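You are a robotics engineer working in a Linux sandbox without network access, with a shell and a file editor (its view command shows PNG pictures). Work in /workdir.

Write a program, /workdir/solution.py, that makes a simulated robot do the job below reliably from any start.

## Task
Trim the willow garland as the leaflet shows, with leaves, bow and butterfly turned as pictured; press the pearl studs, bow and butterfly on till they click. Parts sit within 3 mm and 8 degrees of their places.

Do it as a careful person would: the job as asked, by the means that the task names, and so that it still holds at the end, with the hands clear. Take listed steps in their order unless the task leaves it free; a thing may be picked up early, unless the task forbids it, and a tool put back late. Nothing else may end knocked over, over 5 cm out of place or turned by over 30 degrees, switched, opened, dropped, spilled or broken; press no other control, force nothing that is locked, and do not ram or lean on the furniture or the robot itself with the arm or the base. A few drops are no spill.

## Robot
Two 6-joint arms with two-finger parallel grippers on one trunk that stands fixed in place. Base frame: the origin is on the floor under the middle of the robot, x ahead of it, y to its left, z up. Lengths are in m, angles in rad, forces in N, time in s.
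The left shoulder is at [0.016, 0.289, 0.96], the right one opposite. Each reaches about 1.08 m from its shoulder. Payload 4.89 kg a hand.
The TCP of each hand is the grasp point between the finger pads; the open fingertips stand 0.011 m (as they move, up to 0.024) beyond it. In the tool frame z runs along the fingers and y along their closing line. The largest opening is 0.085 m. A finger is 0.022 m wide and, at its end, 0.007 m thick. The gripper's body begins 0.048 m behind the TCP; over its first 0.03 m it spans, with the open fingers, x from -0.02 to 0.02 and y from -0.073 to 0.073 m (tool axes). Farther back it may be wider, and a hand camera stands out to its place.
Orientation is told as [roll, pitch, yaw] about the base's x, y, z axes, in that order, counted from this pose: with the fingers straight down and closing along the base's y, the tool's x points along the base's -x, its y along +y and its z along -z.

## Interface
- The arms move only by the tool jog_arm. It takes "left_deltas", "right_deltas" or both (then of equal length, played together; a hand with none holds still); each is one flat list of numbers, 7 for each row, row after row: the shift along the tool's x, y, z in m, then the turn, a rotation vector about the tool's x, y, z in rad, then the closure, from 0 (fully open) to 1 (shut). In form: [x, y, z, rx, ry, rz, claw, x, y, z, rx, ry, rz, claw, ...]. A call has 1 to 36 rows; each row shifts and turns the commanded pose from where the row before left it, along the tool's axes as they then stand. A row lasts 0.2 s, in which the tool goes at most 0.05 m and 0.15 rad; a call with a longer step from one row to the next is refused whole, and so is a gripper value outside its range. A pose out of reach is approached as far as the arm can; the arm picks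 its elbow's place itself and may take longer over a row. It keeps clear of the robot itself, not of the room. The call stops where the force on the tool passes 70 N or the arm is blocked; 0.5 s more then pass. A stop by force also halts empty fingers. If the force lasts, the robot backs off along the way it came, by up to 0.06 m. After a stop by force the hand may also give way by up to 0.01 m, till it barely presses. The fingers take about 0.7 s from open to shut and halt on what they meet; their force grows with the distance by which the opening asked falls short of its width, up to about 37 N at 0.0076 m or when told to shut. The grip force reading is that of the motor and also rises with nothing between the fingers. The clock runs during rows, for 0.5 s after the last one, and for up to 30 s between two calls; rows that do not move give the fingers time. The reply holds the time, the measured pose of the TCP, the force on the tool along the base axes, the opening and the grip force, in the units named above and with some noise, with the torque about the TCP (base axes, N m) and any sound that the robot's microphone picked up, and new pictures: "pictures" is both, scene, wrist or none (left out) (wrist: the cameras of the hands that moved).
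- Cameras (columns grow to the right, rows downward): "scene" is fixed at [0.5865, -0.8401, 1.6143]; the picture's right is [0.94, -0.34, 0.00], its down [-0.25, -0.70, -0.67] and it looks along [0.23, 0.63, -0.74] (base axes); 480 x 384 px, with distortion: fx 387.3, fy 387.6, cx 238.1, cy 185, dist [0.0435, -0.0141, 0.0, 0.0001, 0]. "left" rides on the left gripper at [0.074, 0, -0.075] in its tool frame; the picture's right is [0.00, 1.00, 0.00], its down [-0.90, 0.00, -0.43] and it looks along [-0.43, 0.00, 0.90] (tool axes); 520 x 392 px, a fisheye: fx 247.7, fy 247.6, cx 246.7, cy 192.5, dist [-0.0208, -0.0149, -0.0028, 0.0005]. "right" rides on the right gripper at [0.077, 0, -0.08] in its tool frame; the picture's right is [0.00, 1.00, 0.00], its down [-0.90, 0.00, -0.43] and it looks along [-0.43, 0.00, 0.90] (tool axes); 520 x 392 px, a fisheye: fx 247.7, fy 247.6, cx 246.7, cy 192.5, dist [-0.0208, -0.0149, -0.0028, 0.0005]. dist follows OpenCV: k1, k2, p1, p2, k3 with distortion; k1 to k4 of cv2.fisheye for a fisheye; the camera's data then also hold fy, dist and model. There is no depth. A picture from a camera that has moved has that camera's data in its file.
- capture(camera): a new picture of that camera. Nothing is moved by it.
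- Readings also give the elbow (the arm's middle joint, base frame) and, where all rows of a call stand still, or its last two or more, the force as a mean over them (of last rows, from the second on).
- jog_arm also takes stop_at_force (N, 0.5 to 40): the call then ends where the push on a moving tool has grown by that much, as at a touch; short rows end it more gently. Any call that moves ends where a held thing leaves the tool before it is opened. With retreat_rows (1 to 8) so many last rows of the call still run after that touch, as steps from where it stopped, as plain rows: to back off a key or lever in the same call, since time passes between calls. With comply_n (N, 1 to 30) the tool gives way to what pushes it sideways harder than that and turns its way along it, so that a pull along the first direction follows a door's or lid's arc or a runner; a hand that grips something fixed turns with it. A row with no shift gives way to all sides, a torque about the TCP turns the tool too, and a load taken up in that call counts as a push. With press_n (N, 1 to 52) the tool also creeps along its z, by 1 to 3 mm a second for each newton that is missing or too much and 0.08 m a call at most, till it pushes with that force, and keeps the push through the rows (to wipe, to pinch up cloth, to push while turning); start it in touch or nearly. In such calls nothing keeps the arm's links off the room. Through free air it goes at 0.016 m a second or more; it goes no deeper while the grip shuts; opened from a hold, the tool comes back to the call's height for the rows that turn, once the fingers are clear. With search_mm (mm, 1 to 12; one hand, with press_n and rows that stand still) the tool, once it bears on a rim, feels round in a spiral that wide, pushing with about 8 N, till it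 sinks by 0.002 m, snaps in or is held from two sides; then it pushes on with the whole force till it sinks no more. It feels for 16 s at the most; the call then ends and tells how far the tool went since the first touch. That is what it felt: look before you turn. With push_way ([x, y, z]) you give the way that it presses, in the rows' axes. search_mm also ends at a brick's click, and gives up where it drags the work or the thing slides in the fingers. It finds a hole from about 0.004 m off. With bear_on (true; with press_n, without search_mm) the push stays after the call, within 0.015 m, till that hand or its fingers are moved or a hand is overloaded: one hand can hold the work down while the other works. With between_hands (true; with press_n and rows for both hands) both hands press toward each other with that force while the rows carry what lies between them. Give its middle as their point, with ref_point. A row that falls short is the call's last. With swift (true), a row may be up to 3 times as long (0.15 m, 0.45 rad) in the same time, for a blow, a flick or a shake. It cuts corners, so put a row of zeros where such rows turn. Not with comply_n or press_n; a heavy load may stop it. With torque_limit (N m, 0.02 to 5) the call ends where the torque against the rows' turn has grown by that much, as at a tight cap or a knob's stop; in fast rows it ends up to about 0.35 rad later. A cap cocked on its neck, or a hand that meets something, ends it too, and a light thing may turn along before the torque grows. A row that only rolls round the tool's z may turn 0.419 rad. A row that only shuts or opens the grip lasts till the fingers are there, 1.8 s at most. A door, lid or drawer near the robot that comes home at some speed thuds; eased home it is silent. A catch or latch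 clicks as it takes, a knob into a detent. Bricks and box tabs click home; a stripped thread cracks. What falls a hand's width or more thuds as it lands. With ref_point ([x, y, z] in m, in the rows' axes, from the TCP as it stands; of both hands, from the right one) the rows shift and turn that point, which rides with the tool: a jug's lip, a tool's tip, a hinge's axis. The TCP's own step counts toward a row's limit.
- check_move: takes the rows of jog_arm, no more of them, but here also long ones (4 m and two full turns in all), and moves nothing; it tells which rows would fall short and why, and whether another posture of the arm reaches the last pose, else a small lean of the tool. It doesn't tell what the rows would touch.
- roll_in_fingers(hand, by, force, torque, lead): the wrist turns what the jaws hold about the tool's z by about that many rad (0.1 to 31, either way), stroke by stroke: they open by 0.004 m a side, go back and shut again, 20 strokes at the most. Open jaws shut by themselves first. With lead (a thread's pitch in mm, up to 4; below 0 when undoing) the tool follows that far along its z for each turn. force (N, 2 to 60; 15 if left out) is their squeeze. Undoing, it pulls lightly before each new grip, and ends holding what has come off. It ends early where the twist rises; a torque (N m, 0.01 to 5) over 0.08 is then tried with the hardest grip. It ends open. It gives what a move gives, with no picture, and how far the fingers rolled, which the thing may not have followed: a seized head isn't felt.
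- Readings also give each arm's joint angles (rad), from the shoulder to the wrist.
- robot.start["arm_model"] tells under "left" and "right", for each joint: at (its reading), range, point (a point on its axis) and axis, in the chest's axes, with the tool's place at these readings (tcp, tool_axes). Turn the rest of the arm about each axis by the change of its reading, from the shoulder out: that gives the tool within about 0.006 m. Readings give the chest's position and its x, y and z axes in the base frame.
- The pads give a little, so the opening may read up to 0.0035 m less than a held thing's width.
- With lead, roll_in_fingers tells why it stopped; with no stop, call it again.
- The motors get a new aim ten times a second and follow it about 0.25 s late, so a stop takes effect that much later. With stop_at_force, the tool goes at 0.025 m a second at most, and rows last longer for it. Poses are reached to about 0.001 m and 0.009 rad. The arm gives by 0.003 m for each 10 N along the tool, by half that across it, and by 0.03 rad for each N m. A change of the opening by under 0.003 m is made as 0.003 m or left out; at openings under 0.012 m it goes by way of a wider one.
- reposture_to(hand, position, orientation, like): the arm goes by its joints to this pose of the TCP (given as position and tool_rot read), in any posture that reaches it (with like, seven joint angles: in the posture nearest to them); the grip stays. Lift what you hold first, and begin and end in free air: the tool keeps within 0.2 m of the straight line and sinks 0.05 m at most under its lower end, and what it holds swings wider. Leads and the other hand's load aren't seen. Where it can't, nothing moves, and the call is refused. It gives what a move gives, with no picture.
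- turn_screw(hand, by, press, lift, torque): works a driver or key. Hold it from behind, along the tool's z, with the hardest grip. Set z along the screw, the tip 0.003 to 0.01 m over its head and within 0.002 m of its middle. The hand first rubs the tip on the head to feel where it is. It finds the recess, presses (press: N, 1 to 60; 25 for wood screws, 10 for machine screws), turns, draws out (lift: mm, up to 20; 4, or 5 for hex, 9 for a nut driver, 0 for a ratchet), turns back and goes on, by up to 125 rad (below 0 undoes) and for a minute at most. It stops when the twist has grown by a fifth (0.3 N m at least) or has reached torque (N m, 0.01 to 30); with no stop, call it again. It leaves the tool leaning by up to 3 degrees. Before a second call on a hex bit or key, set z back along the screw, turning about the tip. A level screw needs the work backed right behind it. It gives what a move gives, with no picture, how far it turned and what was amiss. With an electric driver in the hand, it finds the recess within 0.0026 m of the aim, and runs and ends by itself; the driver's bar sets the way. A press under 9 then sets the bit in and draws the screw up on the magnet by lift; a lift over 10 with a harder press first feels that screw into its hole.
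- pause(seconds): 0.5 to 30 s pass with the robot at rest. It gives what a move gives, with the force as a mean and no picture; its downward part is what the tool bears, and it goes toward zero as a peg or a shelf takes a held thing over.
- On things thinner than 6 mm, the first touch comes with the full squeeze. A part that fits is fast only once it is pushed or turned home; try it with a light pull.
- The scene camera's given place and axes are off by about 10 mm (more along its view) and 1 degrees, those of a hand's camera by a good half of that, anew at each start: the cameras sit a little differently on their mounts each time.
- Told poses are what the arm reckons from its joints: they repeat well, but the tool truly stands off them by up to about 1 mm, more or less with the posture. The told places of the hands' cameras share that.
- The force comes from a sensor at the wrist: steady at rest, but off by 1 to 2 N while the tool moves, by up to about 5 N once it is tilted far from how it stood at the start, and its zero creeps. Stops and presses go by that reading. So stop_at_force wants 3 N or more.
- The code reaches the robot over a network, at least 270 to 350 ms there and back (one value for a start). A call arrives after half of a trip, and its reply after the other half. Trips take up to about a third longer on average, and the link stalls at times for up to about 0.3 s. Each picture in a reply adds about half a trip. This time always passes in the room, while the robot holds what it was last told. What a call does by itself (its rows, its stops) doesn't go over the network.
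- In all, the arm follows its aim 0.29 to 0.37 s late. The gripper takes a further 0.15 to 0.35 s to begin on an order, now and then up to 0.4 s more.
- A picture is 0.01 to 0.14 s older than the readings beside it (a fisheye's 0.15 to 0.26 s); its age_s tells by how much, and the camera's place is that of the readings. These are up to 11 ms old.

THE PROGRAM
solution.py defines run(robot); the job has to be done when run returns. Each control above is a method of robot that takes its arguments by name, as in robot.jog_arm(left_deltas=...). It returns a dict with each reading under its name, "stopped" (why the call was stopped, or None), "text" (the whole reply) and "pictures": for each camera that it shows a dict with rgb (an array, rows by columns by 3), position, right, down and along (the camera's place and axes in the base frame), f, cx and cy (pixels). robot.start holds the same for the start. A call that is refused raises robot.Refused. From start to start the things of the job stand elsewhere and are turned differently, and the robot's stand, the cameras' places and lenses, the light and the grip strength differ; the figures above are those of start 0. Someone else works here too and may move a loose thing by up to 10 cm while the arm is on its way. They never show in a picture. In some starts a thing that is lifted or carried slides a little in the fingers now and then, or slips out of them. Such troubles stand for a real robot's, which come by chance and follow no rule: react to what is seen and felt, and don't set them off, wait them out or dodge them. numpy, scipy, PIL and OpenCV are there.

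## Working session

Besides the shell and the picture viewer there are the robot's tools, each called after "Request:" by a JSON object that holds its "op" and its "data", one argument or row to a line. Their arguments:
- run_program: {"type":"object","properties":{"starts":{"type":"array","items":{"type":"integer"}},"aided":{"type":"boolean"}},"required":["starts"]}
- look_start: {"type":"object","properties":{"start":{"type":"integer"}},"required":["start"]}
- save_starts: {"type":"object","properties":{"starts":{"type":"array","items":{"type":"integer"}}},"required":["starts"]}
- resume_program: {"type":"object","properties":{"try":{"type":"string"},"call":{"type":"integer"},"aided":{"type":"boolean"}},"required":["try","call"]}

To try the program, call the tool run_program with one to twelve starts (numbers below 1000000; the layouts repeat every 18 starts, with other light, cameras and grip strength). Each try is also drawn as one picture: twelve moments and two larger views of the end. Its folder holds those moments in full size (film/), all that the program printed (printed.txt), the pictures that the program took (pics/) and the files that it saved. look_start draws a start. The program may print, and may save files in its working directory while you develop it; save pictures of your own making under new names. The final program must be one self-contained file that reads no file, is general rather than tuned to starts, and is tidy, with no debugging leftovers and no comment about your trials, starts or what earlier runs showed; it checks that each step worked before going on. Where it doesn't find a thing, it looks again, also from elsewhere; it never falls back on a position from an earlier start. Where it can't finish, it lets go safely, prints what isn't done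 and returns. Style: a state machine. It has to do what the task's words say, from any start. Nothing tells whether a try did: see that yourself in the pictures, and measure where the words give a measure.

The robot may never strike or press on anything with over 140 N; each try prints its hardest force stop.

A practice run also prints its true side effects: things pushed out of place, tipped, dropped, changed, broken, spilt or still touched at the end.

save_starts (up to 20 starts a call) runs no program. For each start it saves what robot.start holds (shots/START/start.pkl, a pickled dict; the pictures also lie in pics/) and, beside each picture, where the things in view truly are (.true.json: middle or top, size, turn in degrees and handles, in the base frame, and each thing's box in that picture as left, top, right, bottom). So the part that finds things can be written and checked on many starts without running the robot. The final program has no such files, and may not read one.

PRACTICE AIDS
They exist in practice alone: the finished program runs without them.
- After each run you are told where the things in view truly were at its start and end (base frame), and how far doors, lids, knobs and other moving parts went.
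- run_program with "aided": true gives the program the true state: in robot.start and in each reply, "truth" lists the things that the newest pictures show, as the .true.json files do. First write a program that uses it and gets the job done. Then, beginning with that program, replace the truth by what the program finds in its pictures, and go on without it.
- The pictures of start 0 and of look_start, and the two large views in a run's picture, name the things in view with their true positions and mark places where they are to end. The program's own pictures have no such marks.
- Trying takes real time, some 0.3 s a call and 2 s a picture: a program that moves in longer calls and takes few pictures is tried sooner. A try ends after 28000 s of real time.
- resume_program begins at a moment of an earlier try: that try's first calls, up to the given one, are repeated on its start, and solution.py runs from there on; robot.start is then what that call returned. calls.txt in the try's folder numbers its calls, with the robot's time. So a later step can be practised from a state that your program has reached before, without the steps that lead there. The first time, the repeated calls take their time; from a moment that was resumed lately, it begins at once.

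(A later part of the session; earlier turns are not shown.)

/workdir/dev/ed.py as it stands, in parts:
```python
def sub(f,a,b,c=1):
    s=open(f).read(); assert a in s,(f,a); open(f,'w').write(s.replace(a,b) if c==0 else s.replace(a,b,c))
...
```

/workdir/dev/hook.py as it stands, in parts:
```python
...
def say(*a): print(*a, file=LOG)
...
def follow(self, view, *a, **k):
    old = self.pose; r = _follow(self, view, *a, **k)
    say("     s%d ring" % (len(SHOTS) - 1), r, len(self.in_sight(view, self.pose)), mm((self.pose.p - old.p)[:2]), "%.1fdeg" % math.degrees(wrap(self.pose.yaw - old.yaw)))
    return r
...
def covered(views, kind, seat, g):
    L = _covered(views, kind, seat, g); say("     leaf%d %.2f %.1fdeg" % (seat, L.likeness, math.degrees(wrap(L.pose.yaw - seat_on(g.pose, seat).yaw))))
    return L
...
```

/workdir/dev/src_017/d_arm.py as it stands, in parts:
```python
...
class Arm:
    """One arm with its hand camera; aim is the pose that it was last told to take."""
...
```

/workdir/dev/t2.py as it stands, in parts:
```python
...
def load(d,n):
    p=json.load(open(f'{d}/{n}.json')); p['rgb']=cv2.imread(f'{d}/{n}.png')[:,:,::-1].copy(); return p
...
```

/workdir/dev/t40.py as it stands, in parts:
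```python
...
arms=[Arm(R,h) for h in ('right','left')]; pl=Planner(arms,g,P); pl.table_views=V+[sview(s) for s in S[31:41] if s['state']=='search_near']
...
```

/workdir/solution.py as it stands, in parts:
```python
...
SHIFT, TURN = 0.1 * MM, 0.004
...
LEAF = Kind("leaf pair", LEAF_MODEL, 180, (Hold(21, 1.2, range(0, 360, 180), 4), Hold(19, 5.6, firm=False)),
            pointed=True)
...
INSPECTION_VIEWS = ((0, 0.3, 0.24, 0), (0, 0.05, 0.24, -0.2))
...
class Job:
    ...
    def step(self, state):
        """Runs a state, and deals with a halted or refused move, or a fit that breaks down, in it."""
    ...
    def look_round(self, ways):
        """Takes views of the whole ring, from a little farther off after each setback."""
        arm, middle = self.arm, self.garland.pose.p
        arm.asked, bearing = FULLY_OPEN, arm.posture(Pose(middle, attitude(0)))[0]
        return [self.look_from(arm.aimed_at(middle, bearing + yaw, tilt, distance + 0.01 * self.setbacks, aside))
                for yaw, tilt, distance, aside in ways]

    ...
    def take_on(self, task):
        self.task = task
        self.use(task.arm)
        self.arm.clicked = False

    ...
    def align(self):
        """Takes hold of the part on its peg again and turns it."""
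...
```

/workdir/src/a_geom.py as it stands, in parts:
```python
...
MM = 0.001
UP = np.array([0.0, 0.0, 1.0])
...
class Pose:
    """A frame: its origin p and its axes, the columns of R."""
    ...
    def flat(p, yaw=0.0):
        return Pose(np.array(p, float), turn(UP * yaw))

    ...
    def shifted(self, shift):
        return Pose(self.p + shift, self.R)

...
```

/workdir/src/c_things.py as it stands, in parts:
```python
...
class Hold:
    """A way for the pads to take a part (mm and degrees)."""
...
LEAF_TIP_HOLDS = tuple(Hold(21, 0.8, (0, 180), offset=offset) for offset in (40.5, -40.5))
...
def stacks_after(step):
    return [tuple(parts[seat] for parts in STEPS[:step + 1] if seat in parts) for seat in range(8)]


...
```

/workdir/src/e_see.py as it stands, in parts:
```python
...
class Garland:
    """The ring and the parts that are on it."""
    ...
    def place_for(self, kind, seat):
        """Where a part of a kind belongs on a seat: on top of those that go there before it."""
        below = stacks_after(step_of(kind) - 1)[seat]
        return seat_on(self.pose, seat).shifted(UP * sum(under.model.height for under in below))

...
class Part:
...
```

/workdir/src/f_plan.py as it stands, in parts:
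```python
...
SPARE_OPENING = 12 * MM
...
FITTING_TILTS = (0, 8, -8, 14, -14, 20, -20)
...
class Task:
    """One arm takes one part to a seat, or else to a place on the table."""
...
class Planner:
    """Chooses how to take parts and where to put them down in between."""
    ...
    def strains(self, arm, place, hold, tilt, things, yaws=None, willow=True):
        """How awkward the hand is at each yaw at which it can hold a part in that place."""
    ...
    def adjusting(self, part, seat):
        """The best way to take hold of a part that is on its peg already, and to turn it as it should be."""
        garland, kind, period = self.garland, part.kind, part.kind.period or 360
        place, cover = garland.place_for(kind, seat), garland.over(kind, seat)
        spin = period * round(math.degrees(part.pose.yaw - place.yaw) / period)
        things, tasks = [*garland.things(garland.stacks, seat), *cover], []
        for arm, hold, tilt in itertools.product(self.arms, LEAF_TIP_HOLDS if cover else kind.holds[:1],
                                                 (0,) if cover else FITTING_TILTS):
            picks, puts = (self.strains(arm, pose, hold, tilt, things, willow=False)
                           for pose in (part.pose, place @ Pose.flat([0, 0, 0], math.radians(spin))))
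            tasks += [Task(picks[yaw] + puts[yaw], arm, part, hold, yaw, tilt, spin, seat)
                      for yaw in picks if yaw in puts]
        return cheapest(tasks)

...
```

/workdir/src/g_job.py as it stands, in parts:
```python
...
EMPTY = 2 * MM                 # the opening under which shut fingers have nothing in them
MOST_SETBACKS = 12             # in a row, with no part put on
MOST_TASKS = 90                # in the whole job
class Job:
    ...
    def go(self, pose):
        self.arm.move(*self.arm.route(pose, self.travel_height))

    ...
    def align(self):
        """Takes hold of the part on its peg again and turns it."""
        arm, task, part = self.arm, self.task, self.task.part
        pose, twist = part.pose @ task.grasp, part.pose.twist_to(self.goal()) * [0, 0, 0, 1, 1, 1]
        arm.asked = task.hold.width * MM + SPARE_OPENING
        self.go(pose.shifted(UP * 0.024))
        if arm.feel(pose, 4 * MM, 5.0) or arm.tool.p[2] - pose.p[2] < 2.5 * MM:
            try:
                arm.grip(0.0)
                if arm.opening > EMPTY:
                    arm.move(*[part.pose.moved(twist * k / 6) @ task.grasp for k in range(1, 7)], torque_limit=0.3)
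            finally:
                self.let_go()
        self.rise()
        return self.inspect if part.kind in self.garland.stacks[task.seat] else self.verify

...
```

```bash
cd /workdir; sed -i 's/^sub("\([a-z]_[a-z]*\.py\)"/sub("src\/\1"/' /tmp/e1.py; python /tmp/e1.py; grep -n "overturnable\|on_ring" src/f_plan.py
cat > dev/scen5.py <<'EOF'


import random
PLAN = None
def SCENARIO(j, state):
    """The whole job, with leaves turned before the inspection."""
    global PLAN, RNG, COUNT
    name = state.__name__
    if PLAN is None:
        RNG = random.Random(int(abs(j.arms[0].tool.p[0] * 1e5)) + int(j.arms[0].view.rgb.sum()) % 1000)
        PLAN = 1; COUNT = 0
    if name == "finish" and COUNT < 2:
        COUNT += 1; g = j.garland; j.setbacks = 0
        for view in j.look_round(INSPECTION_VIEWS): g.follow(view)
        for seat in RNG.sample((1, 3, 5, 7), 3):
            leaf = covered([view], LEAF, seat, g); t = j.planner.adjusting(leaf, seat)
            if not t: say("@@ NOTASK", seat); continue
            t.spin += RNG.choice((-1, 1)) * RNG.randrange(8, 28); say("@@ TURN", seat, t.spin, t.arm.name, t.hold.offset, t.yaw)
            j.take_on(t); j.align()
        return j.inspect
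    return j.step(state)
EOF
cat src/*.py dev/hook.py dev/scen5.py > solution.py; python -c "import solution"; rm -rf __pycache__; python dev/t40.py 2>&1 | tail -3
```

```text
151:    def overturnable(self, part, pose):
160:        for pick, lift in itertools.product(self.overturnable(part, part.pose)[:4], (0.0, 0.012, 0.024)):
210:                return cheapest(self.overturnable(part, pose))
238:        on_ring = part.pose.p[2] > garland.table + 1.5 * WILLOW_RADIUS
239:        if on_ring or not garland.room(part) < min(0.025, garland.room(part, shift) - 0.01):
268:                                          or not self.overturnable(part, part.pose) and self.moving(part))
0.0 [[0.83, 0.21], [0.83, 0.23], [0.86, 0.19], [0.84, 0.19], [0.85, 0.21], [0.82, 0.19], [0.88, 0.17], [0.9, 0.18], [0.68, 0.15], [0.92, 0.16], [0.8, -0.02], [0.94, 0.16]]
-0.01 [[0.83, 0.21], [0.83, 0.23], [0.86, 0.19], [0.84, 0.19], [0.85, 0.21], [0.82, 0.19], [0.85, 0.23], [0.81, 0.21], [0.88, 0.17], [0.88, 0.19], [0.81, 0.25], [0.81, 0.23]]
('left', np.float64(3.502185870055791), array([0.679, 0.15 , 0.784])) 0.15509891510009766
```

Request:
{"op": "run_program", "data": {
  "starts": [91,94,100]
}}

```text
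start 91: the program ran to its end; ended at 1127 s after 419 calls; force stops 0; side effects: none; picture: runs/020_start91/film.png
truly, at the start (base frame, m): willow ring middle [0.808, -0.019, 0.772], turned -84.0 degrees; leaf pair middle [0.626, 0.134, 0.745], turned -72.0 degrees; leaf pair middle [0.603, 0.279, 0.745], turned -83.0 degrees; leaf pair middle [0.691, -0.24, 0.745], turned -66.0 degrees; leaf pair middle [0.718, -0.365, 0.745], turned -73.0 degrees; lace frill middle [0.685, 0.368, 0.745], turned 32.0 degrees; lace frill middle [0.764, -0.491, 0.745], turned -82.0 degrees; pink wooden flower middle [0.702, 0.158, 0.745], turned -62.0 degrees; pink wooden flower middle [0.79, -0.318, 0.745], turned 11.0 degrees; yellow wooden flower middle [0.779, -0.179, 0.745], turned -48.0 degrees; yellow wooden flower middle [0.759, 0.286, 0.745], turned -175.0 degrees; purple wooden flower middle [0.938, -0.231, 0.745], turned -25.0 degrees; purple wooden flower middle [0.665, 0.221, 0.745], turned -17.0 degrees; pearl stud middle [0.812, 0.357, 0.749], turned 13.0 degrees; pearl stud middle [0.919, -0.338, 0.749], turned 164.0 degrees; pearl stud middle [0.846, -0.28, 0.749], turned 140.0 degrees
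truly, at the end (base frame, m): willow ring middle [0.808, -0.018, 0.772], turned -85.0 degrees; leaf pair middle [0.875, 0.062, 0.779], turned 56.0 degrees; leaf pair middle [0.728, 0.049, 0.779], turned -35.0 degrees; leaf pair middle [0.741, -0.098, 0.779], turned 54.0 degrees; leaf pair middle [0.889, -0.086, 0.779], turned -45.0 degrees; lace frill middle [0.798, 0.086, 0.779], turned 15.0 degrees; lace frill middle [0.817, -0.123, 0.779], turned -45.0 degrees; pink wooden flower middle [0.728, 0.049, 0.79], turned -97.0 degrees; pink wooden flower middle [0.741, -0.098, 0.79], turned -8.0 degrees; yellow wooden flower middle [0.817, -0.123, 0.79], turned -85.0 degrees; yellow wooden flower middle [0.798, 0.086, 0.79], turned 155.0 degrees; purple wooden flower middle [0.889, -0.086, 0.79], turned 15.0 degrees; purple wooden flower middle [0.875, 0.063, 0.79], turned -4.0 degrees; pearl stud middle [0.727, 0.049, 0.804], turned -17.0 degrees; pearl stud middle [0.817, -0.123, 0.804], turned 179.0 degrees; pearl stud middle [0.74, -0.099, 0.804], turned 150.0 degrees
Setback: the leaf pair on seat 3 has been turned
Setback: the leaf pair on seat 3 has been turned
Setback: the leaf pair on seat 7 has been turned
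Setback: the leaf pair on seat 1 has been turned
Setback: the leaf pair on seat 3 has been turned
Setback: the leaf pair on seat 3 has been turned
Setback: the leaf pair on seat 5 has been turned
The garland is trimmed.

start 94: the program ran to its end; ended at 1202 s after 427 calls; force stops 0; side effects: none; picture: runs/020_start94/film.png
truly, at the start (base frame, m): willow ring middle [0.794, -0.095, 0.772], turned -79.0 degrees; leaf pair middle [0.614, 0.071, 0.745], turned -81.0 degrees; leaf pair middle [0.583, 0.181, 0.745], turned -156.0 degrees; leaf pair middle [0.728, -0.339, 0.745], turned -66.0 degrees; leaf pair middle [0.737, -0.563, 0.745], turned 136.0 degrees; lace frill middle [0.701, 0.258, 0.745], turned -64.0 degrees; lace frill middle [0.79, -0.452, 0.745], turned -82.0 degrees; pink wooden flower middle [0.694, 0.079, 0.745], turned -66.0 degrees; pink wooden flower middle [0.931, -0.301, 0.745], turned 118.0 degrees; yellow wooden flower middle [0.792, -0.278, 0.745], turned -64.0 degrees; yellow wooden flower middle [0.905, 0.335, 0.745], turned -117.0 degrees; purple wooden flower middle [1.045, -0.405, 0.745], turned -63.0 degrees; purple wooden flower middle [0.726, 0.14, 0.745], turned -51.0 degrees; pearl stud middle [0.824, 0.263, 0.749], turned 120.0 degrees; pearl stud middle [0.955, -0.437, 0.749], turned 100.0 degrees; pearl stud middle [1.014, -0.309, 0.749], turned -161.0 degrees
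truly, at the end (base frame, m): willow ring middle [0.793, -0.094, 0.772], turned -79.0 degrees; leaf pair middle [0.852, -0.006, 0.779], turned -121.0 degrees; leaf pair middle [0.706, -0.035, 0.779], turned 151.0 degrees; leaf pair middle [0.88, -0.152, 0.779], turned -32.0 degrees; leaf pair middle [0.735, -0.181, 0.779], turned -130.0 degrees; lace frill middle [0.773, 0.01, 0.779], turned -59.0 degrees; lace frill middle [0.813, -0.197, 0.779], turned -59.0 degrees; pink wooden flower middle [0.706, -0.035, 0.79], turned -88.0 degrees; pink wooden flower middle [0.735, -0.181, 0.79], turned 107.0 degrees; yellow wooden flower middle [0.813, -0.197, 0.79], turned -139.0 degrees; yellow wooden flower middle [0.773, 0.01, 0.79], turned -139.0 degrees; purple wooden flower middle [0.88, -0.152, 0.79], turned 30.0 degrees; purple wooden flower middle [0.852, -0.006, 0.79], turned -60.0 degrees; pearl stud middle [0.852, -0.007, 0.804], turned 96.0 degrees; pearl stud middle [0.813, -0.197, 0.804], turned 121.0 degrees; pearl stud middle [0.88, -0.152, 0.804], turned -164.0 degrees
Setback: the fingers did not come down round the lace frill
Setback: the leaf pair on seat 3 has been turned
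Setback: the leaf pair on seat 5 has been turned
Setback: the leaf pair on seat 7 has been turned
Setback: the leaf pair on seat 5 has been turned
Setback: the leaf pair on seat 5 has been turned
Setback: the leaf pair on seat 7 has been turned
Setback: the leaf pair on seat 1 has been turned
The garland is trimmed.

start 100: the program ran to its end; ended at 1252 s after 461 calls; force stops 0; side effects: none; picture: runs/020_start100/film.png
truly, at the start (base frame, m): willow ring middle [0.794, -0.024, 0.772], turned -79.0 degrees; leaf pair middle [0.746, 0.248, 0.745], turned -1.0 degrees; leaf pair middle [0.596, 0.263, 0.745], turned -84.0 degrees; leaf pair middle [0.67, -0.225, 0.745], turned -142.0 degrees; leaf pair middle [0.715, -0.411, 0.745], turned -124.0 degrees; lace frill middle [0.678, 0.329, 0.745], turned -115.0 degrees; lace frill middle [0.824, -0.477, 0.745], turned -180.0 degrees; pink wooden flower middle [0.698, 0.161, 0.745], turned -77.0 degrees; pink wooden flower middle [0.736, -0.29, 0.745], turned 122.0 degrees; yellow wooden flower middle [1.043, -0.321, 0.745], turned 154.0 degrees; yellow wooden flower middle [0.805, 0.31, 0.745], turned -44.0 degrees; purple wooden flower middle [0.865, -0.304, 0.745], turned -13.0 degrees; purple wooden flower middle [0.603, 0.382, 0.745], turned -131.0 degrees; pearl stud middle [0.904, 0.25, 0.749], turned -52.0 degrees; pearl stud middle [1.017, -0.392, 0.749], turned 89.0 degrees; pearl stud middle [0.919, -0.196, 0.749], turned -179.0 degrees
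truly, at the end (base frame, m): willow ring middle [0.792, -0.024, 0.772], turned -79.0 degrees; leaf pair middle [0.851, 0.063, 0.779], turned 56.0 degrees; leaf pair middle [0.706, 0.035, 0.779], turned -29.0 degrees; leaf pair middle [0.733, -0.111, 0.779], turned -118.0 degrees; leaf pair middle [0.879, -0.084, 0.779], turned 163.0 degrees; lace frill middle [0.772, 0.079, 0.779], turned -120.0 degrees; lace frill middle [0.811, -0.128, 0.779], turned -160.0 degrees; pink wooden flower middle [0.706, 0.035, 0.79], turned -86.0 degrees; pink wooden flower middle [0.733, -0.111, 0.79], turned 120.0 degrees; yellow wooden flower middle [0.811, -0.128, 0.79], turned -140.0 degrees; yellow wooden flower middle [0.772, 0.079, 0.79], turned -79.0 degrees; purple wooden flower middle [0.879, -0.084, 0.79], turned 43.0 degrees; purple wooden flower middle [0.851, 0.062, 0.79], turned -124.0 degrees; pearl stud middle [0.851, 0.062, 0.804], turned -66.0 degrees; pearl stud middle [0.811, -0.128, 0.804], turned 107.0 degrees; pearl stud middle [0.879, -0.084, 0.804], turned -174.0 degrees
Setback: the pearl stud slipped out
Setback: the fingers did not close on the lying pearl stud
Setback: the lying pearl stud had to be set straight
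Setback: the lying pearl stud had to be set straight
Setback: the leaf pair on seat 3 has been turned
Setback: the leaf pair on seat 5 has been turned
Setback: the leaf pair on seat 3 has been turned
Setback: the leaf pair on seat 3 has been turned
Setback: the leaf pair on seat 3 has been turned
Setback: the leaf pair on seat 3 has been turned
Setback: the leaf pair on seat 5 has been turned
Not done: turning the leaf pair on seat 7 straight
```

```bash
cd /workdir; for s in 91 94 100; do echo == $s; awk '/@@ TURN/{f=1} f' runs/020_start$s/trace.txt | grep -v "^  inspect\|^  finish" | cut -c1-170 | awk '/leaf[0-9]/{printf "%s ", $0; next} {print}' | sed 's/  */ /g'; done
```

```text
== 91
@@ TURN 7 -17 right -40.5 0
 #316 {'stop_at_force': 5.0} z58.4 w35.7 F [-1.0, 0.0, 1.0] 
 #318 {'torque_limit': 0.3} z58.3 w23.6 F [-1.0, 1.0, -0.0] 
 leaf1 0.96 0.3deg @@ TURN 1 16 left 40.5 0
 #323 {'stop_at_force': 5.0} z59.3 w35.3 F [-0.0, 0.0, 1.0] 
 #325 {'torque_limit': 0.3} z59.4 w23.2 F [0.0, -0.0, 1.0] 
 leaf3 0.92 0.3deg @@ TURN 3 23 left 40.5 180
 #329 {'stop_at_force': 5.0} z59.6 w35.3 F [0.0, 0.0, 0.0] 
 #331 {'torque_limit': 0.3} z60.0 w23.2 F [0.0, 1.0, -0.0] 
 s115 ring True 6 (-0.2,-0.9) 0.2deg
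 s115 ring True 8 (-0.4,0.2) 0.1deg
 leaf1 0.94 10.8deg leaf3 0.85 23.0deg leaf5 0.94 0.1deg leaf7 0.95 -9.5deg !! the leaf pair on seat 3 has been turned
== ALIGN left leaf pair seat 3 offset 40.5 yaw 180 tilt 0 cost 0.6
 #337 {'stop_at_force': 5.0} z58.4 w36.1 F [-0.0, 0.0, 1.0] 
 #339 {'torque_limit': 0.3} z59.4 w23.2 F [-0.0, -0.0, -0.0] 
 s117 ring True 6 (0.4,-0.1) -0.1deg
 s117 ring True 8 (0.1,0.1) 0.1deg
 leaf1 0.93 10.8deg leaf3 0.92 5.4deg leaf5 0.96 0.1deg leaf7 0.94 -8.7deg !! the leaf pair on seat 3 has been turned
== ALIGN left leaf pair seat 3 offset 40.5 yaw 180 tilt 0 cost 0.5
 #345 {'stop_at_force': 5.0} z59.8 w35.7 F [0.0, -0.0, 0.0] 
 #347 {'torque_limit': 0.3} z59.8 w23.6 F [-1.0, 0.0, 1.0] 
 s119 ring True 7 (-0.2,-0.3) -0.1deg
 s119 ring True 8 (0.0,0.2) 0.1deg
 leaf1 0.92 11.1deg leaf3 0.92 5.4deg leaf5 0.96 0.2deg leaf7 0.93 -9.4deg !! the leaf pair on seat 7 has been turned
== ALIGN right leaf pair seat 7 offset -40.5 yaw 0 tilt 0 cost 1.1
 #354 {'stop_at_force': 5.0} z58.6 w35.7 F [-0.0, 1.0, 1.0] 
 #356 {'torque_limit': 0.3} z58.1 w23.6 F [-0.0, 0.0, 1.0] 
 s121 ring True 8 (0.9,0.2) -0.3deg
 s121 ring True 8 (-0.6,0.1) 0.0deg
 leaf1 0.95 10.6deg leaf3 0.88 6.2deg leaf5 0.94 0.2deg leaf7 0.95 -1.0deg !! the leaf pair on seat 1 has been turned
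== ALIGN left leaf pair seat 1 offset -40.5 yaw 0 tilt 0 cost 1.2
 #363 {'stop_at_force': 5.0} z58.2 w35.7 F [-1.0, 0.0, 1.0] 
 #365 {'torque_limit': 0.3} z58.4 w23.6 F [-0.0, -0.0, 0.0] 
 s123 ring True 8 (-0.6,-0.5) 0.2deg
 s123 ring True 8 (0.4,-0.1) 0.0deg
 leaf1 0.95 5.7deg leaf3 0.93 5.4deg leaf5 0.97 0.1deg leaf7 0.95 -0.7deg s125 ring True 6 (0.2,0.2) -0.0deg
 s125 ring True 8 (-0.3,0.2) 0.0deg
 leaf5 0.96 0.4deg @@ TURN 5 21 right 40.5 180
 #374 {'stop_at_force': 5.0} z59.9 w36.1 F [0.0, 1.0, 0.0] 
 #376 {'torque_limit': 0.3} z59.7 w23.2 F [-1.0, 0.0, -0.0] 
 leaf7 0.96 -1.1deg @@ TURN 7 -11 right -40.5 0
 #380 {'stop_at_force': 5.0} z59.3 w36.1 F [-0.0, -0.0, 0.0] 
 #382 {'torque_limit': 0.3} z59.0 w23.2 F [-1.0, 0.0, -0.0] 
 leaf3 0.96 6.2deg @@ TURN 3 20 left 40.5 180
 #387 {'stop_at_force': 5.0} z59.4 w35.7 F [-1.0, 0.0, 0.0] 
 #389 {'torque_limit': 0.3} z59.4 w23.6 F [-0.0, 0.0, 0.0] 
 s127 ring True 6 (0.6,-0.1) 0.0deg
 s127 ring True 8 (-0.8,0.3) 0.1deg
 leaf1 0.94 6.2deg leaf3 0.89 15.6deg leaf5 0.89 15.7deg leaf7 0.94 -5.0deg !! the leaf pair on seat 3 has been turned
== ALIGN left leaf pair seat 3 offset 40.5 yaw 180 tilt 0 cost 0.6
 #395 {'stop_at_force': 5.0} z59.4 w36.1 F [-1.0, -0.0, 0.0] 
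 #397 {'torque_limit': 0.3} z59.3 w23.9 F [-1.0, -0.0, 0.0] 
 s129 ring True 6 (0.5,-0.4) -0.1deg
 s129 ring True 8 (-0.1,-0.1) 0.1deg
 leaf1 0.94 5.9deg leaf3 0.94 5.9deg leaf5 0.94 15.8deg leaf7 0.95 -4.8deg !! the leaf pair on seat 3 has been turned
== ALIGN left leaf pair seat 3 offset 40.5 yaw 180 tilt 0 cost 0.5
 #403 {'stop_at_force': 5.0} z59.1 w35.7 F [-1.0, -0.0, 1.0] 
 #405 {'torque_limit': 0.3} z59.0 w23.6 F [-1.0, -0.0, 1.0] 
 s131 ring True 7 (0.1,0.0) -0.1deg
 s131 ring True 8 (-0.3,0.1) 0.1deg
 leaf1 0.94 6.1deg leaf3 0.93 4.3deg leaf5 0.94 15.8deg leaf7 0.95 -5.3deg !! the leaf pair on seat 5 has been turned
== ALIGN right leaf pair seat 5 offset 40.5 yaw 180 tilt 0 cost 0.7
 #412 {'stop_at_force': 5.0} z60.3 w36.1 F [-0.0, 0.0, -0.0] 
 #414 {'torque_limit': 0.3} z60.2 w23.2 F [-0.0, 0.0, 0.0] 
 s133 ring True 8 (0.9,0.2) -0.3deg
 s133 ring True 8 (-0.3,0.4) 0.0deg
 leaf1 0.95 5.8deg leaf3 0.91 4.4deg leaf5 0.95 3.5deg leaf7 0.95 -5.2deg report
end 1127s
== 94
@@ TURN 3 18 left 40.5 180
 #327 {'stop_at_force': 5.0} z58.5 w36.0 F [1.0, 0.0, -0.0] 
 #329 {'torque_limit': 0.3} z58.7 w23.2 F [1.0, 0.0, -1.0] 
 leaf5 0.97 0.2deg @@ TURN 5 25 right 40.5 180
 #334 {'stop_at_force': 5.0} z58.4 w35.5 F [-1.0, -1.0, 0.0] 
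 #336 {'torque_limit': 0.3} z58.6 w23.7 F [-2.0, -1.0, 0.0] 
 leaf7 0.97 0.1deg @@ TURN 7 24 right 40.5 0
 #340 {'stop_at_force': 5.0} z57.9 w35.5 F [-1.0, -1.0, 0.0] 
 #342 {'torque_limit': 0.3} z57.9 w23.7 F [-2.0, -2.0, -0.0] 
 s133 ring True 7 (-0.6,0.2) 0.2deg
 s133 ring True 8 (0.1,-0.2) 0.0deg
 leaf1 0.96 -0.6deg leaf3 0.88 13.1deg leaf5 0.92 20.1deg leaf7 0.96 19.1deg !! the leaf pair on seat 3 has been turned
== ALIGN left leaf pair seat 3 offset 40.5 yaw 180 tilt 0 cost 0.6
 #349 {'stop_at_force': 5.0} z58.3 w36.0 F [1.0, 0.0, 0.0] 
 #351 {'torque_limit': 0.3} z58.4 w23.2 F [0.0, 0.0, -0.0] 
 s135 ring True 7 (0.6,0.2) -0.3deg
 s135 ring True 8 (-0.0,0.2) 0.0deg
 leaf1 0.94 -0.2deg leaf3 0.94 4.6deg leaf5 0.94 20.1deg leaf7 0.94 19.2deg !! the leaf pair on seat 5 has been turned
== ALIGN right leaf pair seat 5 offset 40.5 yaw 180 tilt 0 cost 0.8
 #358 {'stop_at_force': 5.0} z57.8 w36.0 F [-1.0, -1.0, 0.0] 
 #360 {'torque_limit': 0.3} z57.7 w24.0 F [-0.0, -1.0, -1.0] 
 s137 ring True 8 (-0.6,-0.1) 0.2deg
 s137 ring True 8 (-0.0,0.1) -0.0deg
 leaf1 0.94 -0.4deg leaf3 0.91 4.5deg leaf5 0.96 1.2deg leaf7 0.94 19.3deg !! the leaf pair on seat 7 has been turned
== ALIGN right leaf pair seat 7 offset 40.5 yaw 0 tilt 0 cost 0.8
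 #366 {'stop_at_force': 5.0} z57.9 w35.2 F [-2.0, -1.0, -0.0] 
 #368 {'torque_limit': 0.3} z58.6 w23.2 F [-1.0, -1.0, -1.0] 
 s139 ring True 8 (0.1,0.2) -0.0deg
 s139 ring True 8 (0.0,-0.4) 0.0deg
 leaf1 0.95 -0.7deg leaf3 0.90 4.3deg leaf5 0.95 1.4deg leaf7 0.96 -2.3deg s141 ring True 7 (-0.3,0.1) 0.0deg
 s141 ring True 8 (0.0,0.1) -0.0deg
 leaf7 0.96 -2.8deg @@ TURN 7 27 right 40.5 0
 #376 {'stop_at_force': 5.0} z58.9 w35.2 F [-0.0, -1.0, -0.0] 
 #378 {'torque_limit': 0.3} z58.6 w23.2 F [-1.0, -2.0, -1.0] 
 leaf5 0.97 1.3deg @@ TURN 5 -27 right 40.5 180
 #382 {'stop_at_force': 5.0} z58.2 w35.2 F [-1.0, -1.0, -0.0] 
 #384 {'torque_limit': 0.3} z58.5 w23.2 F [-1.0, -1.0, -0.0] 
 leaf1 0.95 -0.8deg @@ TURN 1 24 right -40.5 0
 #388 {'stop_at_force': 5.0} z58.7 w35.2 F [-1.0, -1.0, -1.0] 
 #390 {'torque_limit': 0.3} z58.9 w23.2 F [-1.0, -1.0, -0.0] 
 s143 ring True 7 (0.0,-0.2) 0.1deg
 s143 ring True 8 (0.4,1.3) -0.1deg
 leaf1 0.93 18.3deg leaf3 0.90 4.9deg leaf5 0.88 -23.3deg leaf7 0.90 24.9deg !! the leaf pair on seat 5 has been turned
== ALIGN right leaf pair seat 5 offset 40.5 yaw 180 tilt 0 cost 0.7
 #396 {'stop_at_force': 5.0} z58.9 w36.0 F [-0.0, -2.0, -1.0] 
 #398 {'torque_limit': 0.3} z58.9 w23.2 F [-2.0, -1.0, -1.0] 
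 s145 ring True 7 (-0.3,-0.9) 0.1deg
 s145 ring True 8 (0.0,0.1) -0.0deg
 leaf1 0.95 17.9deg leaf3 0.90 4.4deg leaf5 0.94 -7.4deg leaf7 0.93 24.4deg !! the leaf pair on seat 5 has been turned
== ALIGN right leaf pair seat 5 offset 40.5 yaw 180 tilt 0 cost 0.6
 #404 {'stop_at_force': 5.0} z58.1 w36.0 F [-1.0, -1.0, 0.0] 
 #406 {'torque_limit': 0.3} z58.4 w23.2 F [-1.0, -1.0, -1.0] 
 s147 ring True 8 (-0.1,-0.4) 0.0deg
 s147 ring True 8 (-0.0,0.0) -0.0deg
 leaf1 0.95 18.1deg leaf3 0.91 4.5deg leaf5 0.94 -5.3deg leaf7 0.93 24.2deg !! the leaf pair on seat 7 has been turned
== ALIGN right leaf pair seat 7 offset 40.5 yaw 0 tilt 0 cost 0.9
 #412 {'stop_at_force': 5.0} z58.8 w36.0 F [-1.0, -1.0, 0.0] 
 #414 {'torque_limit': 0.3} z58.9 w23.2 F [-1.0, -1.0, -1.0] 
 s149 ring True 8 (-0.4,0.1) -0.0deg
 s149 ring True 8 (0.3,0.1) -0.0deg
 leaf1 0.95 17.6deg leaf3 0.89 4.7deg leaf5 0.94 -5.5deg leaf7 0.95 3.0deg !! the leaf pair on seat 1 has been turned
== ALIGN right leaf pair seat 1 offset -40.5 yaw 0 tilt 0 cost 1.3
 #420 {'stop_at_force': 5.0} z58.7 w35.5 F [-1.0, -1.0, -0.0] 
 #422 {'torque_limit': 0.3} z58.1 w23.7 F [-1.0, -1.0, -1.0] 
 s151 ring True 8 (-0.1,0.1) 0.1deg
 s151 ring True 8 (-0.0,-0.0) -0.1deg
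 leaf1 0.95 2.8deg leaf3 0.91 4.3deg leaf5 0.93 -5.2deg leaf7 0.95 3.0deg report
end 1202s
== 100
@@ TURN 3 15 left 40.5 180
 #365 {'stop_at_force': 5.0} z59.9 w35.9 F [-0.0, 1.0, 1.0] 
 #367 {'torque_limit': 0.3} z60.0 w23.3 F [-0.0, 1.0, 0.0] 
 leaf5 0.98 0.3deg @@ TURN 5 24 right 40.5 180
 #372 {'stop_at_force': 5.0} z57.0 w35.2 F [-0.0, -0.0, -0.0] 
 #374 {'torque_limit': 0.3} z56.7 w23.3 F [-1.0, 0.0, -1.0] 
 leaf7 0.98 -0.2deg @@ TURN 7 25 right -40.5 0
 #378 {'stop_at_force': 5.0} z58.2 w35.2 F [-1.0, 0.0, -0.0] 
 #380 {'torque_limit': 0.3} z58.2 w23.3 F [-1.0, -0.0, -0.0] 
 s137 ring True 6 (-0.3,-2.5) -0.9deg
 s137 ring True 8 (-0.1,0.1) 0.1deg
 leaf1 0.97 -0.4deg leaf3 0.92 7.4deg leaf5 0.95 18.0deg leaf7 0.96 17.2deg !! the leaf pair on seat 3 has been turned
== ALIGN left leaf pair seat 3 offset 40.5 yaw 180 tilt 0 cost 0.5
 #387 {'stop_at_force': 5.0} z60.0 w35.9 F [-0.0, 1.0, 0.0] 
 #389 {'torque_limit': 0.3} z60.1 w23.3 F [-1.0, 1.0, 1.0] 
 s139 ring True 7 (0.2,0.3) 0.4deg
 s139 ring True 8 (-0.3,-0.5) 0.0deg
 leaf1 0.96 0.0deg leaf3 0.91 -0.4deg leaf5 0.92 18.3deg leaf7 0.94 16.7deg !! the leaf pair on seat 5 has been turned
== ALIGN right leaf pair seat 5 offset 40.5 yaw 180 tilt 0 cost 0.8
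 #396 {'stop_at_force': 5.0} z57.3 w35.2 F [-1.0, 0.0, -0.0] 
 #398 {'torque_limit': 0.3} z57.6 w23.3 F [-0.0, -0.0, -0.0] 
 s141 ring True 8 (-0.0,0.1) -0.5deg
 s141 ring True 8 (0.0,0.1) 0.0deg
 leaf1 0.97 -0.4deg leaf3 0.92 -0.6deg leaf5 0.96 2.1deg leaf7 0.96 16.8deg s143 ring True 6 (0.0,0.0) -0.1deg
 s143 ring True 8 (-0.1,0.2) 0.0deg
 leaf5 0.98 2.2deg @@ TURN 5 27 right 40.5 180
 #406 {'stop_at_force': 5.0} z58.5 w35.9 F [-1.0, 0.0, -1.0] 
 #408 {'torque_limit': 0.3} z58.3 w24.1 F [-2.0, -0.0, -0.0] 
 leaf7 0.95 16.9deg @@ NOTASK 7
 leaf3 0.94 -0.3deg @@ TURN 3 24 left 40.5 180
 #413 {'stop_at_force': 5.0} z59.9 w35.2 F [-0.0, 0.0, 1.0] 
 #415 {'torque_limit': 0.3} z60.2 w23.3 F [-0.0, 1.0, 1.0] 
 s145 ring True 6 (0.5,0.0) 0.5deg
 s145 ring True 8 (-0.5,-0.3) -0.0deg
 leaf1 0.97 -0.0deg leaf3 0.87 17.4deg leaf5 0.93 21.3deg leaf7 0.94 16.3deg !! the leaf pair on seat 3 has been turned
== ALIGN left leaf pair seat 3 offset 40.5 yaw 180 tilt 0 cost 0.6
 #421 {'stop_at_force': 5.0} z59.1 w35.5 F [-0.0, 0.0, 1.0] 
 #423 {'torque_limit': 0.3} z58.7 w23.7 F [-1.0, 0.0, 0.0] 
 s147 ring True 7 (0.4,0.4) -0.1deg
 s147 ring True 8 (-0.5,-0.2) 0.0deg
 leaf1 0.97 -0.1deg leaf3 0.92 8.3deg leaf5 0.92 21.4deg leaf7 0.94 16.8deg !! the leaf pair on seat 3 has been turned
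== ALIGN left leaf pair seat 3 offset 40.5 yaw 180 tilt 0 cost 0.5
 #429 {'stop_at_force': 5.0} z59.5 w35.2 F [-0.0, 0.0, 1.0] 
 #431 {'torque_limit': 0.3} z59.5 w23.3 F [-0.0, 0.0, 0.0] 
 s149 ring True 8 (0.6,0.2) -0.1deg
 s149 ring True 8 (-0.5,-0.4) 0.1deg
 leaf1 0.97 -0.2deg leaf3 0.90 7.5deg leaf5 0.92 21.7deg leaf7 0.92 16.2deg !! the leaf pair on seat 3 has been turned
== ALIGN left leaf pair seat 3 offset 40.5 yaw 180 tilt 0 cost 0.5
 #437 {'stop_at_force': 5.0} z58.5 w35.5 F [0.0, 1.0, 0.0] 
 #439 {'torque_limit': 0.3} z58.1 w23.7 F [-0.0, 1.0, 0.0] 
 s151 ring True 8 (0.3,0.5) -0.0deg
 s151 ring True 8 (-0.0,-0.8) 0.0deg
 leaf1 0.96 0.1deg leaf3 0.91 7.0deg leaf5 0.92 21.7deg leaf7 0.93 16.4deg !! the leaf pair on seat 3 has been turned
== ALIGN left leaf pair seat 3 offset 40.5 yaw 180 tilt 0 cost 0.5
 #445 {'stop_at_force': 5.0} z58.5 w35.2 F [-1.0, 1.0, 1.0] 
 #447 {'torque_limit': 0.3} z58.5 w23.3 F [-0.0, 1.0, 1.0] 
 s153 ring True 8 (0.1,0.4) -0.1deg
 s153 ring True 8 (-0.3,-0.4) 0.1deg
 leaf1 0.96 0.2deg leaf3 0.92 5.3deg leaf5 0.94 21.7deg leaf7 0.94 16.5deg !! the leaf pair on seat 5 has been turned
== ALIGN right leaf pair seat 5 offset 40.5 yaw 180 tilt 0 cost 0.8
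 #454 {'stop_at_force': 5.0} z57.6 w35.9 F [-1.0, 0.0, -0.0] 
 #456 {'torque_limit': 0.3} z57.4 w24.1 F [-1.0, -0.0, -1.0] 
 s155 ring True 8 (0.1,-0.0) -0.5deg
 s155 ring True 8 (-0.1,0.1) 0.0deg
 leaf1 0.97 -0.0deg leaf3 0.91 5.1deg leaf5 0.97 6.2deg leaf7 0.96 17.1deg report
end 1252s
```

```bash
cd /workdir; cat > /tmp/e2.py <<'EOF'
exec(open("dev/ed.py").read())
sub("src/c_things.py", "Hold(23.5, 0.8, (0, 180), firm=False, offset=offset)", "Hold(23.5, 0.8, (0, 180), 11, 8, firm=False, offset=offset)")
sub("src/f_plan.py", '''        for arm, hold, tilt in itertools.product(self.arms, LEAF_TIP_HOLDS if cover else kind.holds[:1],
                                                 (0,) if cover else FITTING_TILTS):
            picks, puts = (self.strains(arm, pose, hold, tilt, things, willow=False)
                           for pose in (part.pose, place @ Pose.flat([0, 0, 0], math.radians(spin))))
            tasks += [Task(picks[yaw] + puts[yaw], arm, part, hold, yaw, tilt, spin, seat)
                      for yaw in picks if yaw in puts]
''', '''        holds = LEAF_TIP_HOLDS if cover else kind.holds[:1]
        for arm, hold, tilt in itertools.product(self.arms, holds, FITTING_TILTS):
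            picks, puts = (self.strains(arm, pose, hold, tilt, things, willow=False)
                           for pose in (part.pose, place @ Pose.flat([0, 0, 0], math.radians(spin))))
            tasks += [Task(picks[yaw] + puts[yaw], arm, part, hold, yaw, tilt, spin, seat)
                      for yaw in picks if yaw in puts and abs(tilt) <= hold.steepest]
''')
sub("src/g_job.py", '''        arm.asked = task.hold.width * MM + SPARE_OPENING
        self.go(pose.shifted(UP * 0.024))''', '''        twist[5] += 0.0 if task.hold.firm else math.copysign(STEERING_PLAY, twist[5])
        arm.asked = task.hold.width * MM + SPARE_OPENING
        self.go(pose.shifted(UP * 0.024))''')
sub("src/g_job.py", '''MOST_SETBACKS = 12 ''', '''STEERING_PLAY = 0.085          # the angle by which a leaf lags behind pads that do not squeeze it
MOST_SETBACKS = 12 ''')
EOF
python /tmp/e2.py; cat > dev/t42.py <<'EOF'
exec(open('/workdir/dev/lib.py').read())
for st in range(18):
    class R: start=pickle.load(open(f'/workdir/shots/{st}/start.pkl','rb'))
    import glob, json
    ring=None
    for f in glob.glob(f'/workdir/shots/{st}/pics/*scene*.true.json'):
        T=json.load(open(f))
        for t in (T if isinstance(T,list) else T.get('things',[])):
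            if 'willow' in t['name']: ring=t
    g=Garland(); g.pose=Pose.flat([*ring['middle'][:2],0.774],math.radians(ring.get('turn',ring.get('turned',0)))); g.stacks=stacks_after(4)
    arms=[Arm(R,h) for h in ('right','left')]; pl=Planner(arms,g,[])
    out=[]
    for seat in (1,3,5,7):
        for e in (-18,18):
            P=g.place_for(LEAF,seat)@Pose.flat([0,0,0],math.radians(e)); t=pl.adjusting(Part(LEAF,P),seat)
            out.append('--' if t is None else '%s%+d'%(t.arm.name[0],t.tilt))
    print(st,np.round(g.pose.p[:2],2),round(math.degrees(g.pose.yaw)),*out)
EOF
head -c 600 shots/0/pics/*scene*.true.json; echo; head -20 dev/lib.py
```

```text
{"time_s": 0.0, "things": [{"name": "willow ring", "centre": [0.794, -0.095, 0.772], "size": [0.246, 0.246, 0.063], "yaw": -77.0, "tilt": 0, "foot_top_z": [0.74, 0.803], "box": [178, 143, 261, 213]}, {"name": "leaf pair", "centre": [0.618, 0.02, 0.745], "size": [0.086, 0.027, 0.011], "yaw": 44.0, "tilt": 0, "foot_top_z": [0.74, 0.751], "box": [145, 161, 162, 180]}, {"name": "leaf pair", "centre": [0.585, 0.12, 0.745], "size": [0.086, 0.027, 0.011], "yaw": 104.0, "tilt": 0, "foot_top_z": [0.74, 0.751], "box": [130, 144, 145, 160]}, {"name": "leaf pair", "centre": [0.712, -0.31, 0.745], "size": 
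import sys,pickle,json,time,glob,os
sys.path.insert(0,"/workdir/dev")
for _f in sorted(glob.glob('/workdir/src/*.py')): exec(compile(open(_f).read(),_f,'exec'))
np.set_printoptions(precision=3,suppress=True,linewidth=170)
_L={}
def lens_of(p):
    k=(p['f'],p['cx'],p['cy'])
    if k not in _L: _L[k]=Lens(p)
    return _L[k]
def loadpic(path):
    p=json.load(open(path[:-4]+'.json')); p['rgb']=cv2.imread(path)[:,:,::-1].copy(); return p
def mkview(p,mount=None):
    if isinstance(p,str): p=loadpic(p)
    return View(p,lens_of(p),mount)
def tile(ims,cols,size=None):
    if size: ims=[cv2.resize(i,None,fx=size/max(i.shape[:2]),fy=size/max(i.shape[:2]),interpolation=cv2.INTER_CUBIC) for i in ims]
    H=max(i.shape[0] for i in ims); W=max(i.shape[1] for i in ims)
    ims=[np.pad(i,((0,H-i.shape[0]),(0,W-i.shape[1]),(0,0))) for i in ims]
    while len(ims)%cols: ims.append(np.zeros_like(ims[0]))
    return np.vstack([np.hstack(ims[i:i+cols]) for i in range(0,len(ims),cols)])
```

```bash
cd /workdir; sed -i "s/ring\['middle'\]\[:2\],0.774\],math.radians(ring.get('turn',ring.get('turned',0))))/ring['centre'][:2],0.774],math.radians(ring['yaw']+90))/" dev/t42.py; python dev/t42.py
```

```text
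0 [ 0.79 -0.1 ] 13 r+8 l+0 l+0 l+0 r+0 r+0 r+0 r+0
1 [ 0.81 -0.02] 6 l+8 l+0 l+0 l+0 r+0 r+0 r+0 r+8
2 [ 0.83 -0.06] 11 -- r+8 l+0 l+0 r+0 r+0 r+0 --
3 [ 0.8  -0.04] 14 l+0 l+0 l+0 l+0 r+0 r+0 r+0 r+8
4 [ 0.79 -0.1 ] 11 r+8 r+0 l+0 l+0 r+0 r+0 r+0 r+0
5 [ 0.79 -0.11] 2 r+8 r+0 l+0 l+0 r+0 r+0 r+0 r+0
6 [ 0.8  -0.02] 0 l+8 l+0 l+0 l+0 r+0 r+0 r+0 r+0
7 [ 0.79 -0.02] 11 l+0 l+0 l+0 l+0 r+0 r+0 r+0 r+8
8 [ 0.8  -0.02] 9 l+0 l+0 l+0 l+0 r+0 r+0 r+0 r+8
9 [ 0.79 -0.03] 10 l+0 l+0 l+0 l+0 r+0 r+0 r+0 r+8
10 [ 0.79 -0.02] 11 l+0 l+0 l+0 l+0 r+0 r+0 r+0 r+8
11 [ 0.83 -0.06] 11 -- r+8 l+0 l+0 r+0 r+0 r+0 --
12 [ 0.8  -0.09] 13 r+8 r+0 l+0 l+0 r+0 r+0 r+0 r+0
13 [ 0.79 -0.02] 11 l+0 l+0 l+0 l+0 r+0 r+0 r+0 r+8
14 [ 0.8  -0.02] 7 l+0 l+0 l+0 l+0 r+0 r+0 r+0 r+8
15 [ 0.83 -0.06] 11 -- r+8 l+0 l+0 r+0 r+0 r+0 --
16 [ 0.79 -0.02] 11 l+0 l+0 l+0 l+0 r+0 r+0 r+0 r+8
17 [ 0.82 -0.04] 9 l+8 l+0 l+0 l+0 r+0 r+0 r+0 r+8
```

```bash
cd /workdir; python - <<'EOF'
exec(open("dev/ed.py").read())
sub("src/c_things.py", "Hold(23.5, 0.8, (0, 180), 11, 8, firm=False, offset=offset)", "Hold(23.5, 0.8, (0, 180), steepest=8, firm=False, offset=offset)")
EOF
cat src/*.py dev/hook.py dev/scen5.py > solution.py; python -c "import solution"; rm -rf __pycache__; awk 'length>118{print FILENAME": "FNR}' src/*.py
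```

```text
(no output)
```

Request:
{"op": "run_program", "data": {
  "starts": [118,107,113]
}}

```text
start 118: the program ran to its end; ended at 1148 s after 414 calls; force stops 0; side effects: none; picture: runs/021_start118/film.png
truly, at the start (base frame, m): willow ring middle [0.794, -0.024, 0.772], turned -79.0 degrees; leaf pair middle [0.746, 0.248, 0.745], turned -1.0 degrees; leaf pair middle [0.596, 0.263, 0.745], turned -84.0 degrees; leaf pair middle [0.67, -0.225, 0.745], turned -142.0 degrees; leaf pair middle [0.715, -0.411, 0.745], turned -124.0 degrees; lace frill middle [0.678, 0.329, 0.745], turned -115.0 degrees; lace frill middle [0.824, -0.477, 0.745], turned -180.0 degrees; pink wooden flower middle [0.698, 0.161, 0.745], turned -77.0 degrees; pink wooden flower middle [0.736, -0.29, 0.745], turned 122.0 degrees; yellow wooden flower middle [1.043, -0.321, 0.745], turned 154.0 degrees; yellow wooden flower middle [0.805, 0.31, 0.745], turned -44.0 degrees; purple wooden flower middle [0.865, -0.304, 0.745], turned -13.0 degrees; purple wooden flower middle [0.603, 0.382, 0.745], turned -131.0 degrees; pearl stud middle [0.904, 0.25, 0.749], turned -52.0 degrees; pearl stud middle [1.017, -0.392, 0.749], turned 89.0 degrees; pearl stud middle [0.919, -0.196, 0.749], turned -179.0 degrees
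truly, at the end (base frame, m): willow ring middle [0.795, -0.025, 0.772], turned -79.0 degrees; leaf pair middle [0.854, 0.061, 0.779], turned 57.0 degrees; leaf pair middle [0.709, 0.034, 0.779], turned -30.0 degrees; leaf pair middle [0.736, -0.112, 0.779], turned -129.0 degrees; leaf pair middle [0.882, -0.084, 0.779], turned 144.0 degrees; lace frill middle [0.776, 0.078, 0.779], turned -139.0 degrees; lace frill middle [0.815, -0.128, 0.779], turned -159.0 degrees; pink wooden flower middle [0.709, 0.033, 0.79], turned -87.0 degrees; pink wooden flower middle [0.736, -0.112, 0.79], turned 109.0 degrees; yellow wooden flower middle [0.815, -0.128, 0.79], turned -139.0 degrees; yellow wooden flower middle [0.775, 0.077, 0.79], turned -79.0 degrees; purple wooden flower middle [0.882, -0.084, 0.79], turned 26.0 degrees; purple wooden flower middle [0.854, 0.061, 0.79], turned -122.0 degrees; pearl stud middle [0.854, 0.061, 0.804], turned -71.0 degrees; pearl stud middle [0.815, -0.129, 0.804], turned 99.0 degrees; pearl stud middle [0.882, -0.085, 0.804], turned -174.0 degrees
Setback: the leaf pair on seat 3 has been turned
Setback: the leaf pair on seat 5 has been turned
Setback: the leaf pair on seat 7 has been turned
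Setback: the leaf pair on seat 1 has been turned
Setback: the leaf pair on seat 7 has been turned
The garland is trimmed.

start 107: the program ran to its end; ended at 1171 s after 422 calls; force stops 0; side effects: none; picture: runs/021_start107/film.png
truly, at the start (base frame, m): willow ring middle [0.816, -0.035, 0.772], turned -81.0 degrees; leaf pair middle [0.908, 0.207, 0.745], turned -13.0 degrees; leaf pair middle [0.55, 0.303, 0.745], turned 105.0 degrees; leaf pair middle [0.693, -0.267, 0.745], turned -110.0 degrees; leaf pair middle [0.995, -0.262, 0.745], turned 33.0 degrees; lace frill middle [0.671, 0.331, 0.745], turned -79.0 degrees; lace frill middle [1.052, -0.414, 0.745], turned -170.0 degrees; pink wooden flower middle [0.68, 0.161, 0.745], turned -60.0 degrees; pink wooden flower middle [0.786, -0.321, 0.745], turned -25.0 degrees; yellow wooden flower middle [0.822, -0.223, 0.745], turned -37.0 degrees; yellow wooden flower middle [0.59, 0.149, 0.745], turned -135.0 degrees; purple wooden flower middle [0.943, -0.394, 0.745], turned -135.0 degrees; purple wooden flower middle [0.823, 0.352, 0.745], turned 63.0 degrees; pearl stud middle [0.594, 0.074, 0.749], turned -82.0 degrees; pearl stud middle [0.743, -0.384, 0.749], turned 32.0 degrees; pearl stud middle [0.98, -0.197, 0.749], turned 159.0 degrees
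truly, at the end (base frame, m): willow ring middle [0.813, -0.032, 0.772], turned -81.0 degrees; leaf pair middle [0.873, 0.053, 0.779], turned 55.0 degrees; leaf pair middle [0.728, 0.028, 0.779], turned 142.0 degrees; leaf pair middle [0.752, -0.118, 0.779], turned -123.0 degrees; leaf pair middle [0.898, -0.093, 0.779], turned -36.0 degrees; lace frill middle [0.795, 0.071, 0.779], turned -95.0 degrees; lace frill middle [0.83, -0.136, 0.779], turned -140.0 degrees; pink wooden flower middle [0.728, 0.028, 0.79], turned -97.0 degrees; pink wooden flower middle [0.752, -0.117, 0.79], turned -4.0 degrees; yellow wooden flower middle [0.83, -0.136, 0.79], turned -80.0 degrees; yellow wooden flower middle [0.795, 0.071, 0.79], turned -138.0 degrees; purple wooden flower middle [0.898, -0.093, 0.79], turned -95.0 degrees; purple wooden flower middle [0.873, 0.053, 0.79], turned 53.0 degrees; pearl stud middle [0.727, 0.029, 0.804], turned -87.0 degrees; pearl stud middle [0.752, -0.118, 0.804], turned 56.0 degrees; pearl stud middle [0.898, -0.093, 0.804], turned 163.0 degrees
Setback: the fingers did not come down round the leaf pair
Setback: the leaf pair on seat 3 has been turned
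Setback: the leaf pair on seat 5 has been turned
Setback: the leaf pair on seat 1 has been turned
Setback: the leaf pair on seat 3 has been turned
Setback: the leaf pair on seat 1 has been turned
Setback: the leaf pair on seat 7 has been turned
The garland is trimmed.

start 113: the program ran to its end; ended at 1082 s after 414 calls; force stops 0; side effects: none; picture: runs/021_start113/film.png
truly, at the start (base frame, m): willow ring middle [0.794, -0.113, 0.772], turned -88.0 degrees; leaf pair middle [0.62, 0.057, 0.745], turned -80.0 degrees; leaf pair middle [0.646, 0.281, 0.745], turned -60.0 degrees; leaf pair middle [0.906, -0.518, 0.745], turned 171.0 degrees; leaf pair middle [0.745, -0.482, 0.745], turned 2.0 degrees; lace frill middle [0.924, 0.227, 0.745], turned -146.0 degrees; lace frill middle [1.005, -0.477, 0.745], turned 154.0 degrees; pink wooden flower middle [0.694, 0.079, 0.745], turned -66.0 degrees; pink wooden flower middle [0.807, -0.556, 0.745], turned 153.0 degrees; yellow wooden flower middle [0.66, -0.305, 0.745], turned 112.0 degrees; yellow wooden flower middle [0.795, 0.065, 0.745], turned -25.0 degrees; purple wooden flower middle [0.844, -0.374, 0.745], turned 138.0 degrees; purple wooden flower middle [0.621, 0.199, 0.745], turned 48.0 degrees; pearl stud middle [0.569, 0.278, 0.749], turned -77.0 degrees; pearl stud middle [0.998, -0.276, 0.749], turned -151.0 degrees; pearl stud middle [0.918, -0.326, 0.749], turned 59.0 degrees
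truly, at the end (base frame, m): willow ring middle [0.793, -0.106, 0.772], turned -86.0 degrees; leaf pair middle [0.714, -0.037, 0.779], turned -41.0 degrees; leaf pair middle [0.862, -0.026, 0.779], turned 46.0 degrees; leaf pair middle [0.871, -0.175, 0.779], turned 138.0 degrees; leaf pair middle [0.724, -0.184, 0.779], turned 45.0 degrees; lace frill middle [0.786, -0.001, 0.779], turned -157.0 degrees; lace frill middle [0.799, -0.211, 0.779], turned 174.0 degrees; pink wooden flower middle [0.714, -0.037, 0.79], turned -101.0 degrees; pink wooden flower middle [0.724, -0.184, 0.79], turned 160.0 degrees; yellow wooden flower middle [0.799, -0.211, 0.79], turned 153.0 degrees; yellow wooden flower middle [0.786, -0.001, 0.79], turned 43.0 degrees; purple wooden flower middle [0.872, -0.174, 0.79], turned 141.0 degrees; purple wooden flower middle [0.862, -0.026, 0.79], turned -18.0 degrees; pearl stud middle [0.786, -0.001, 0.804], turned -90.0 degrees; pearl stud middle [0.872, -0.175, 0.804], turned -147.0 degrees; pearl stud middle [0.8, -0.21, 0.804], turned 63.0 degrees
Setback: the leaf pair on seat 5 has been turned
Setback: the leaf pair on seat 7 has been turned
Setback: the leaf pair on seat 1 has been turned
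Setback: the leaf pair on seat 7 has been turned
Setback: the leaf pair on seat 5 has been turned
Setback: the leaf pair on seat 1 has been turned
The garland is trimmed.
```

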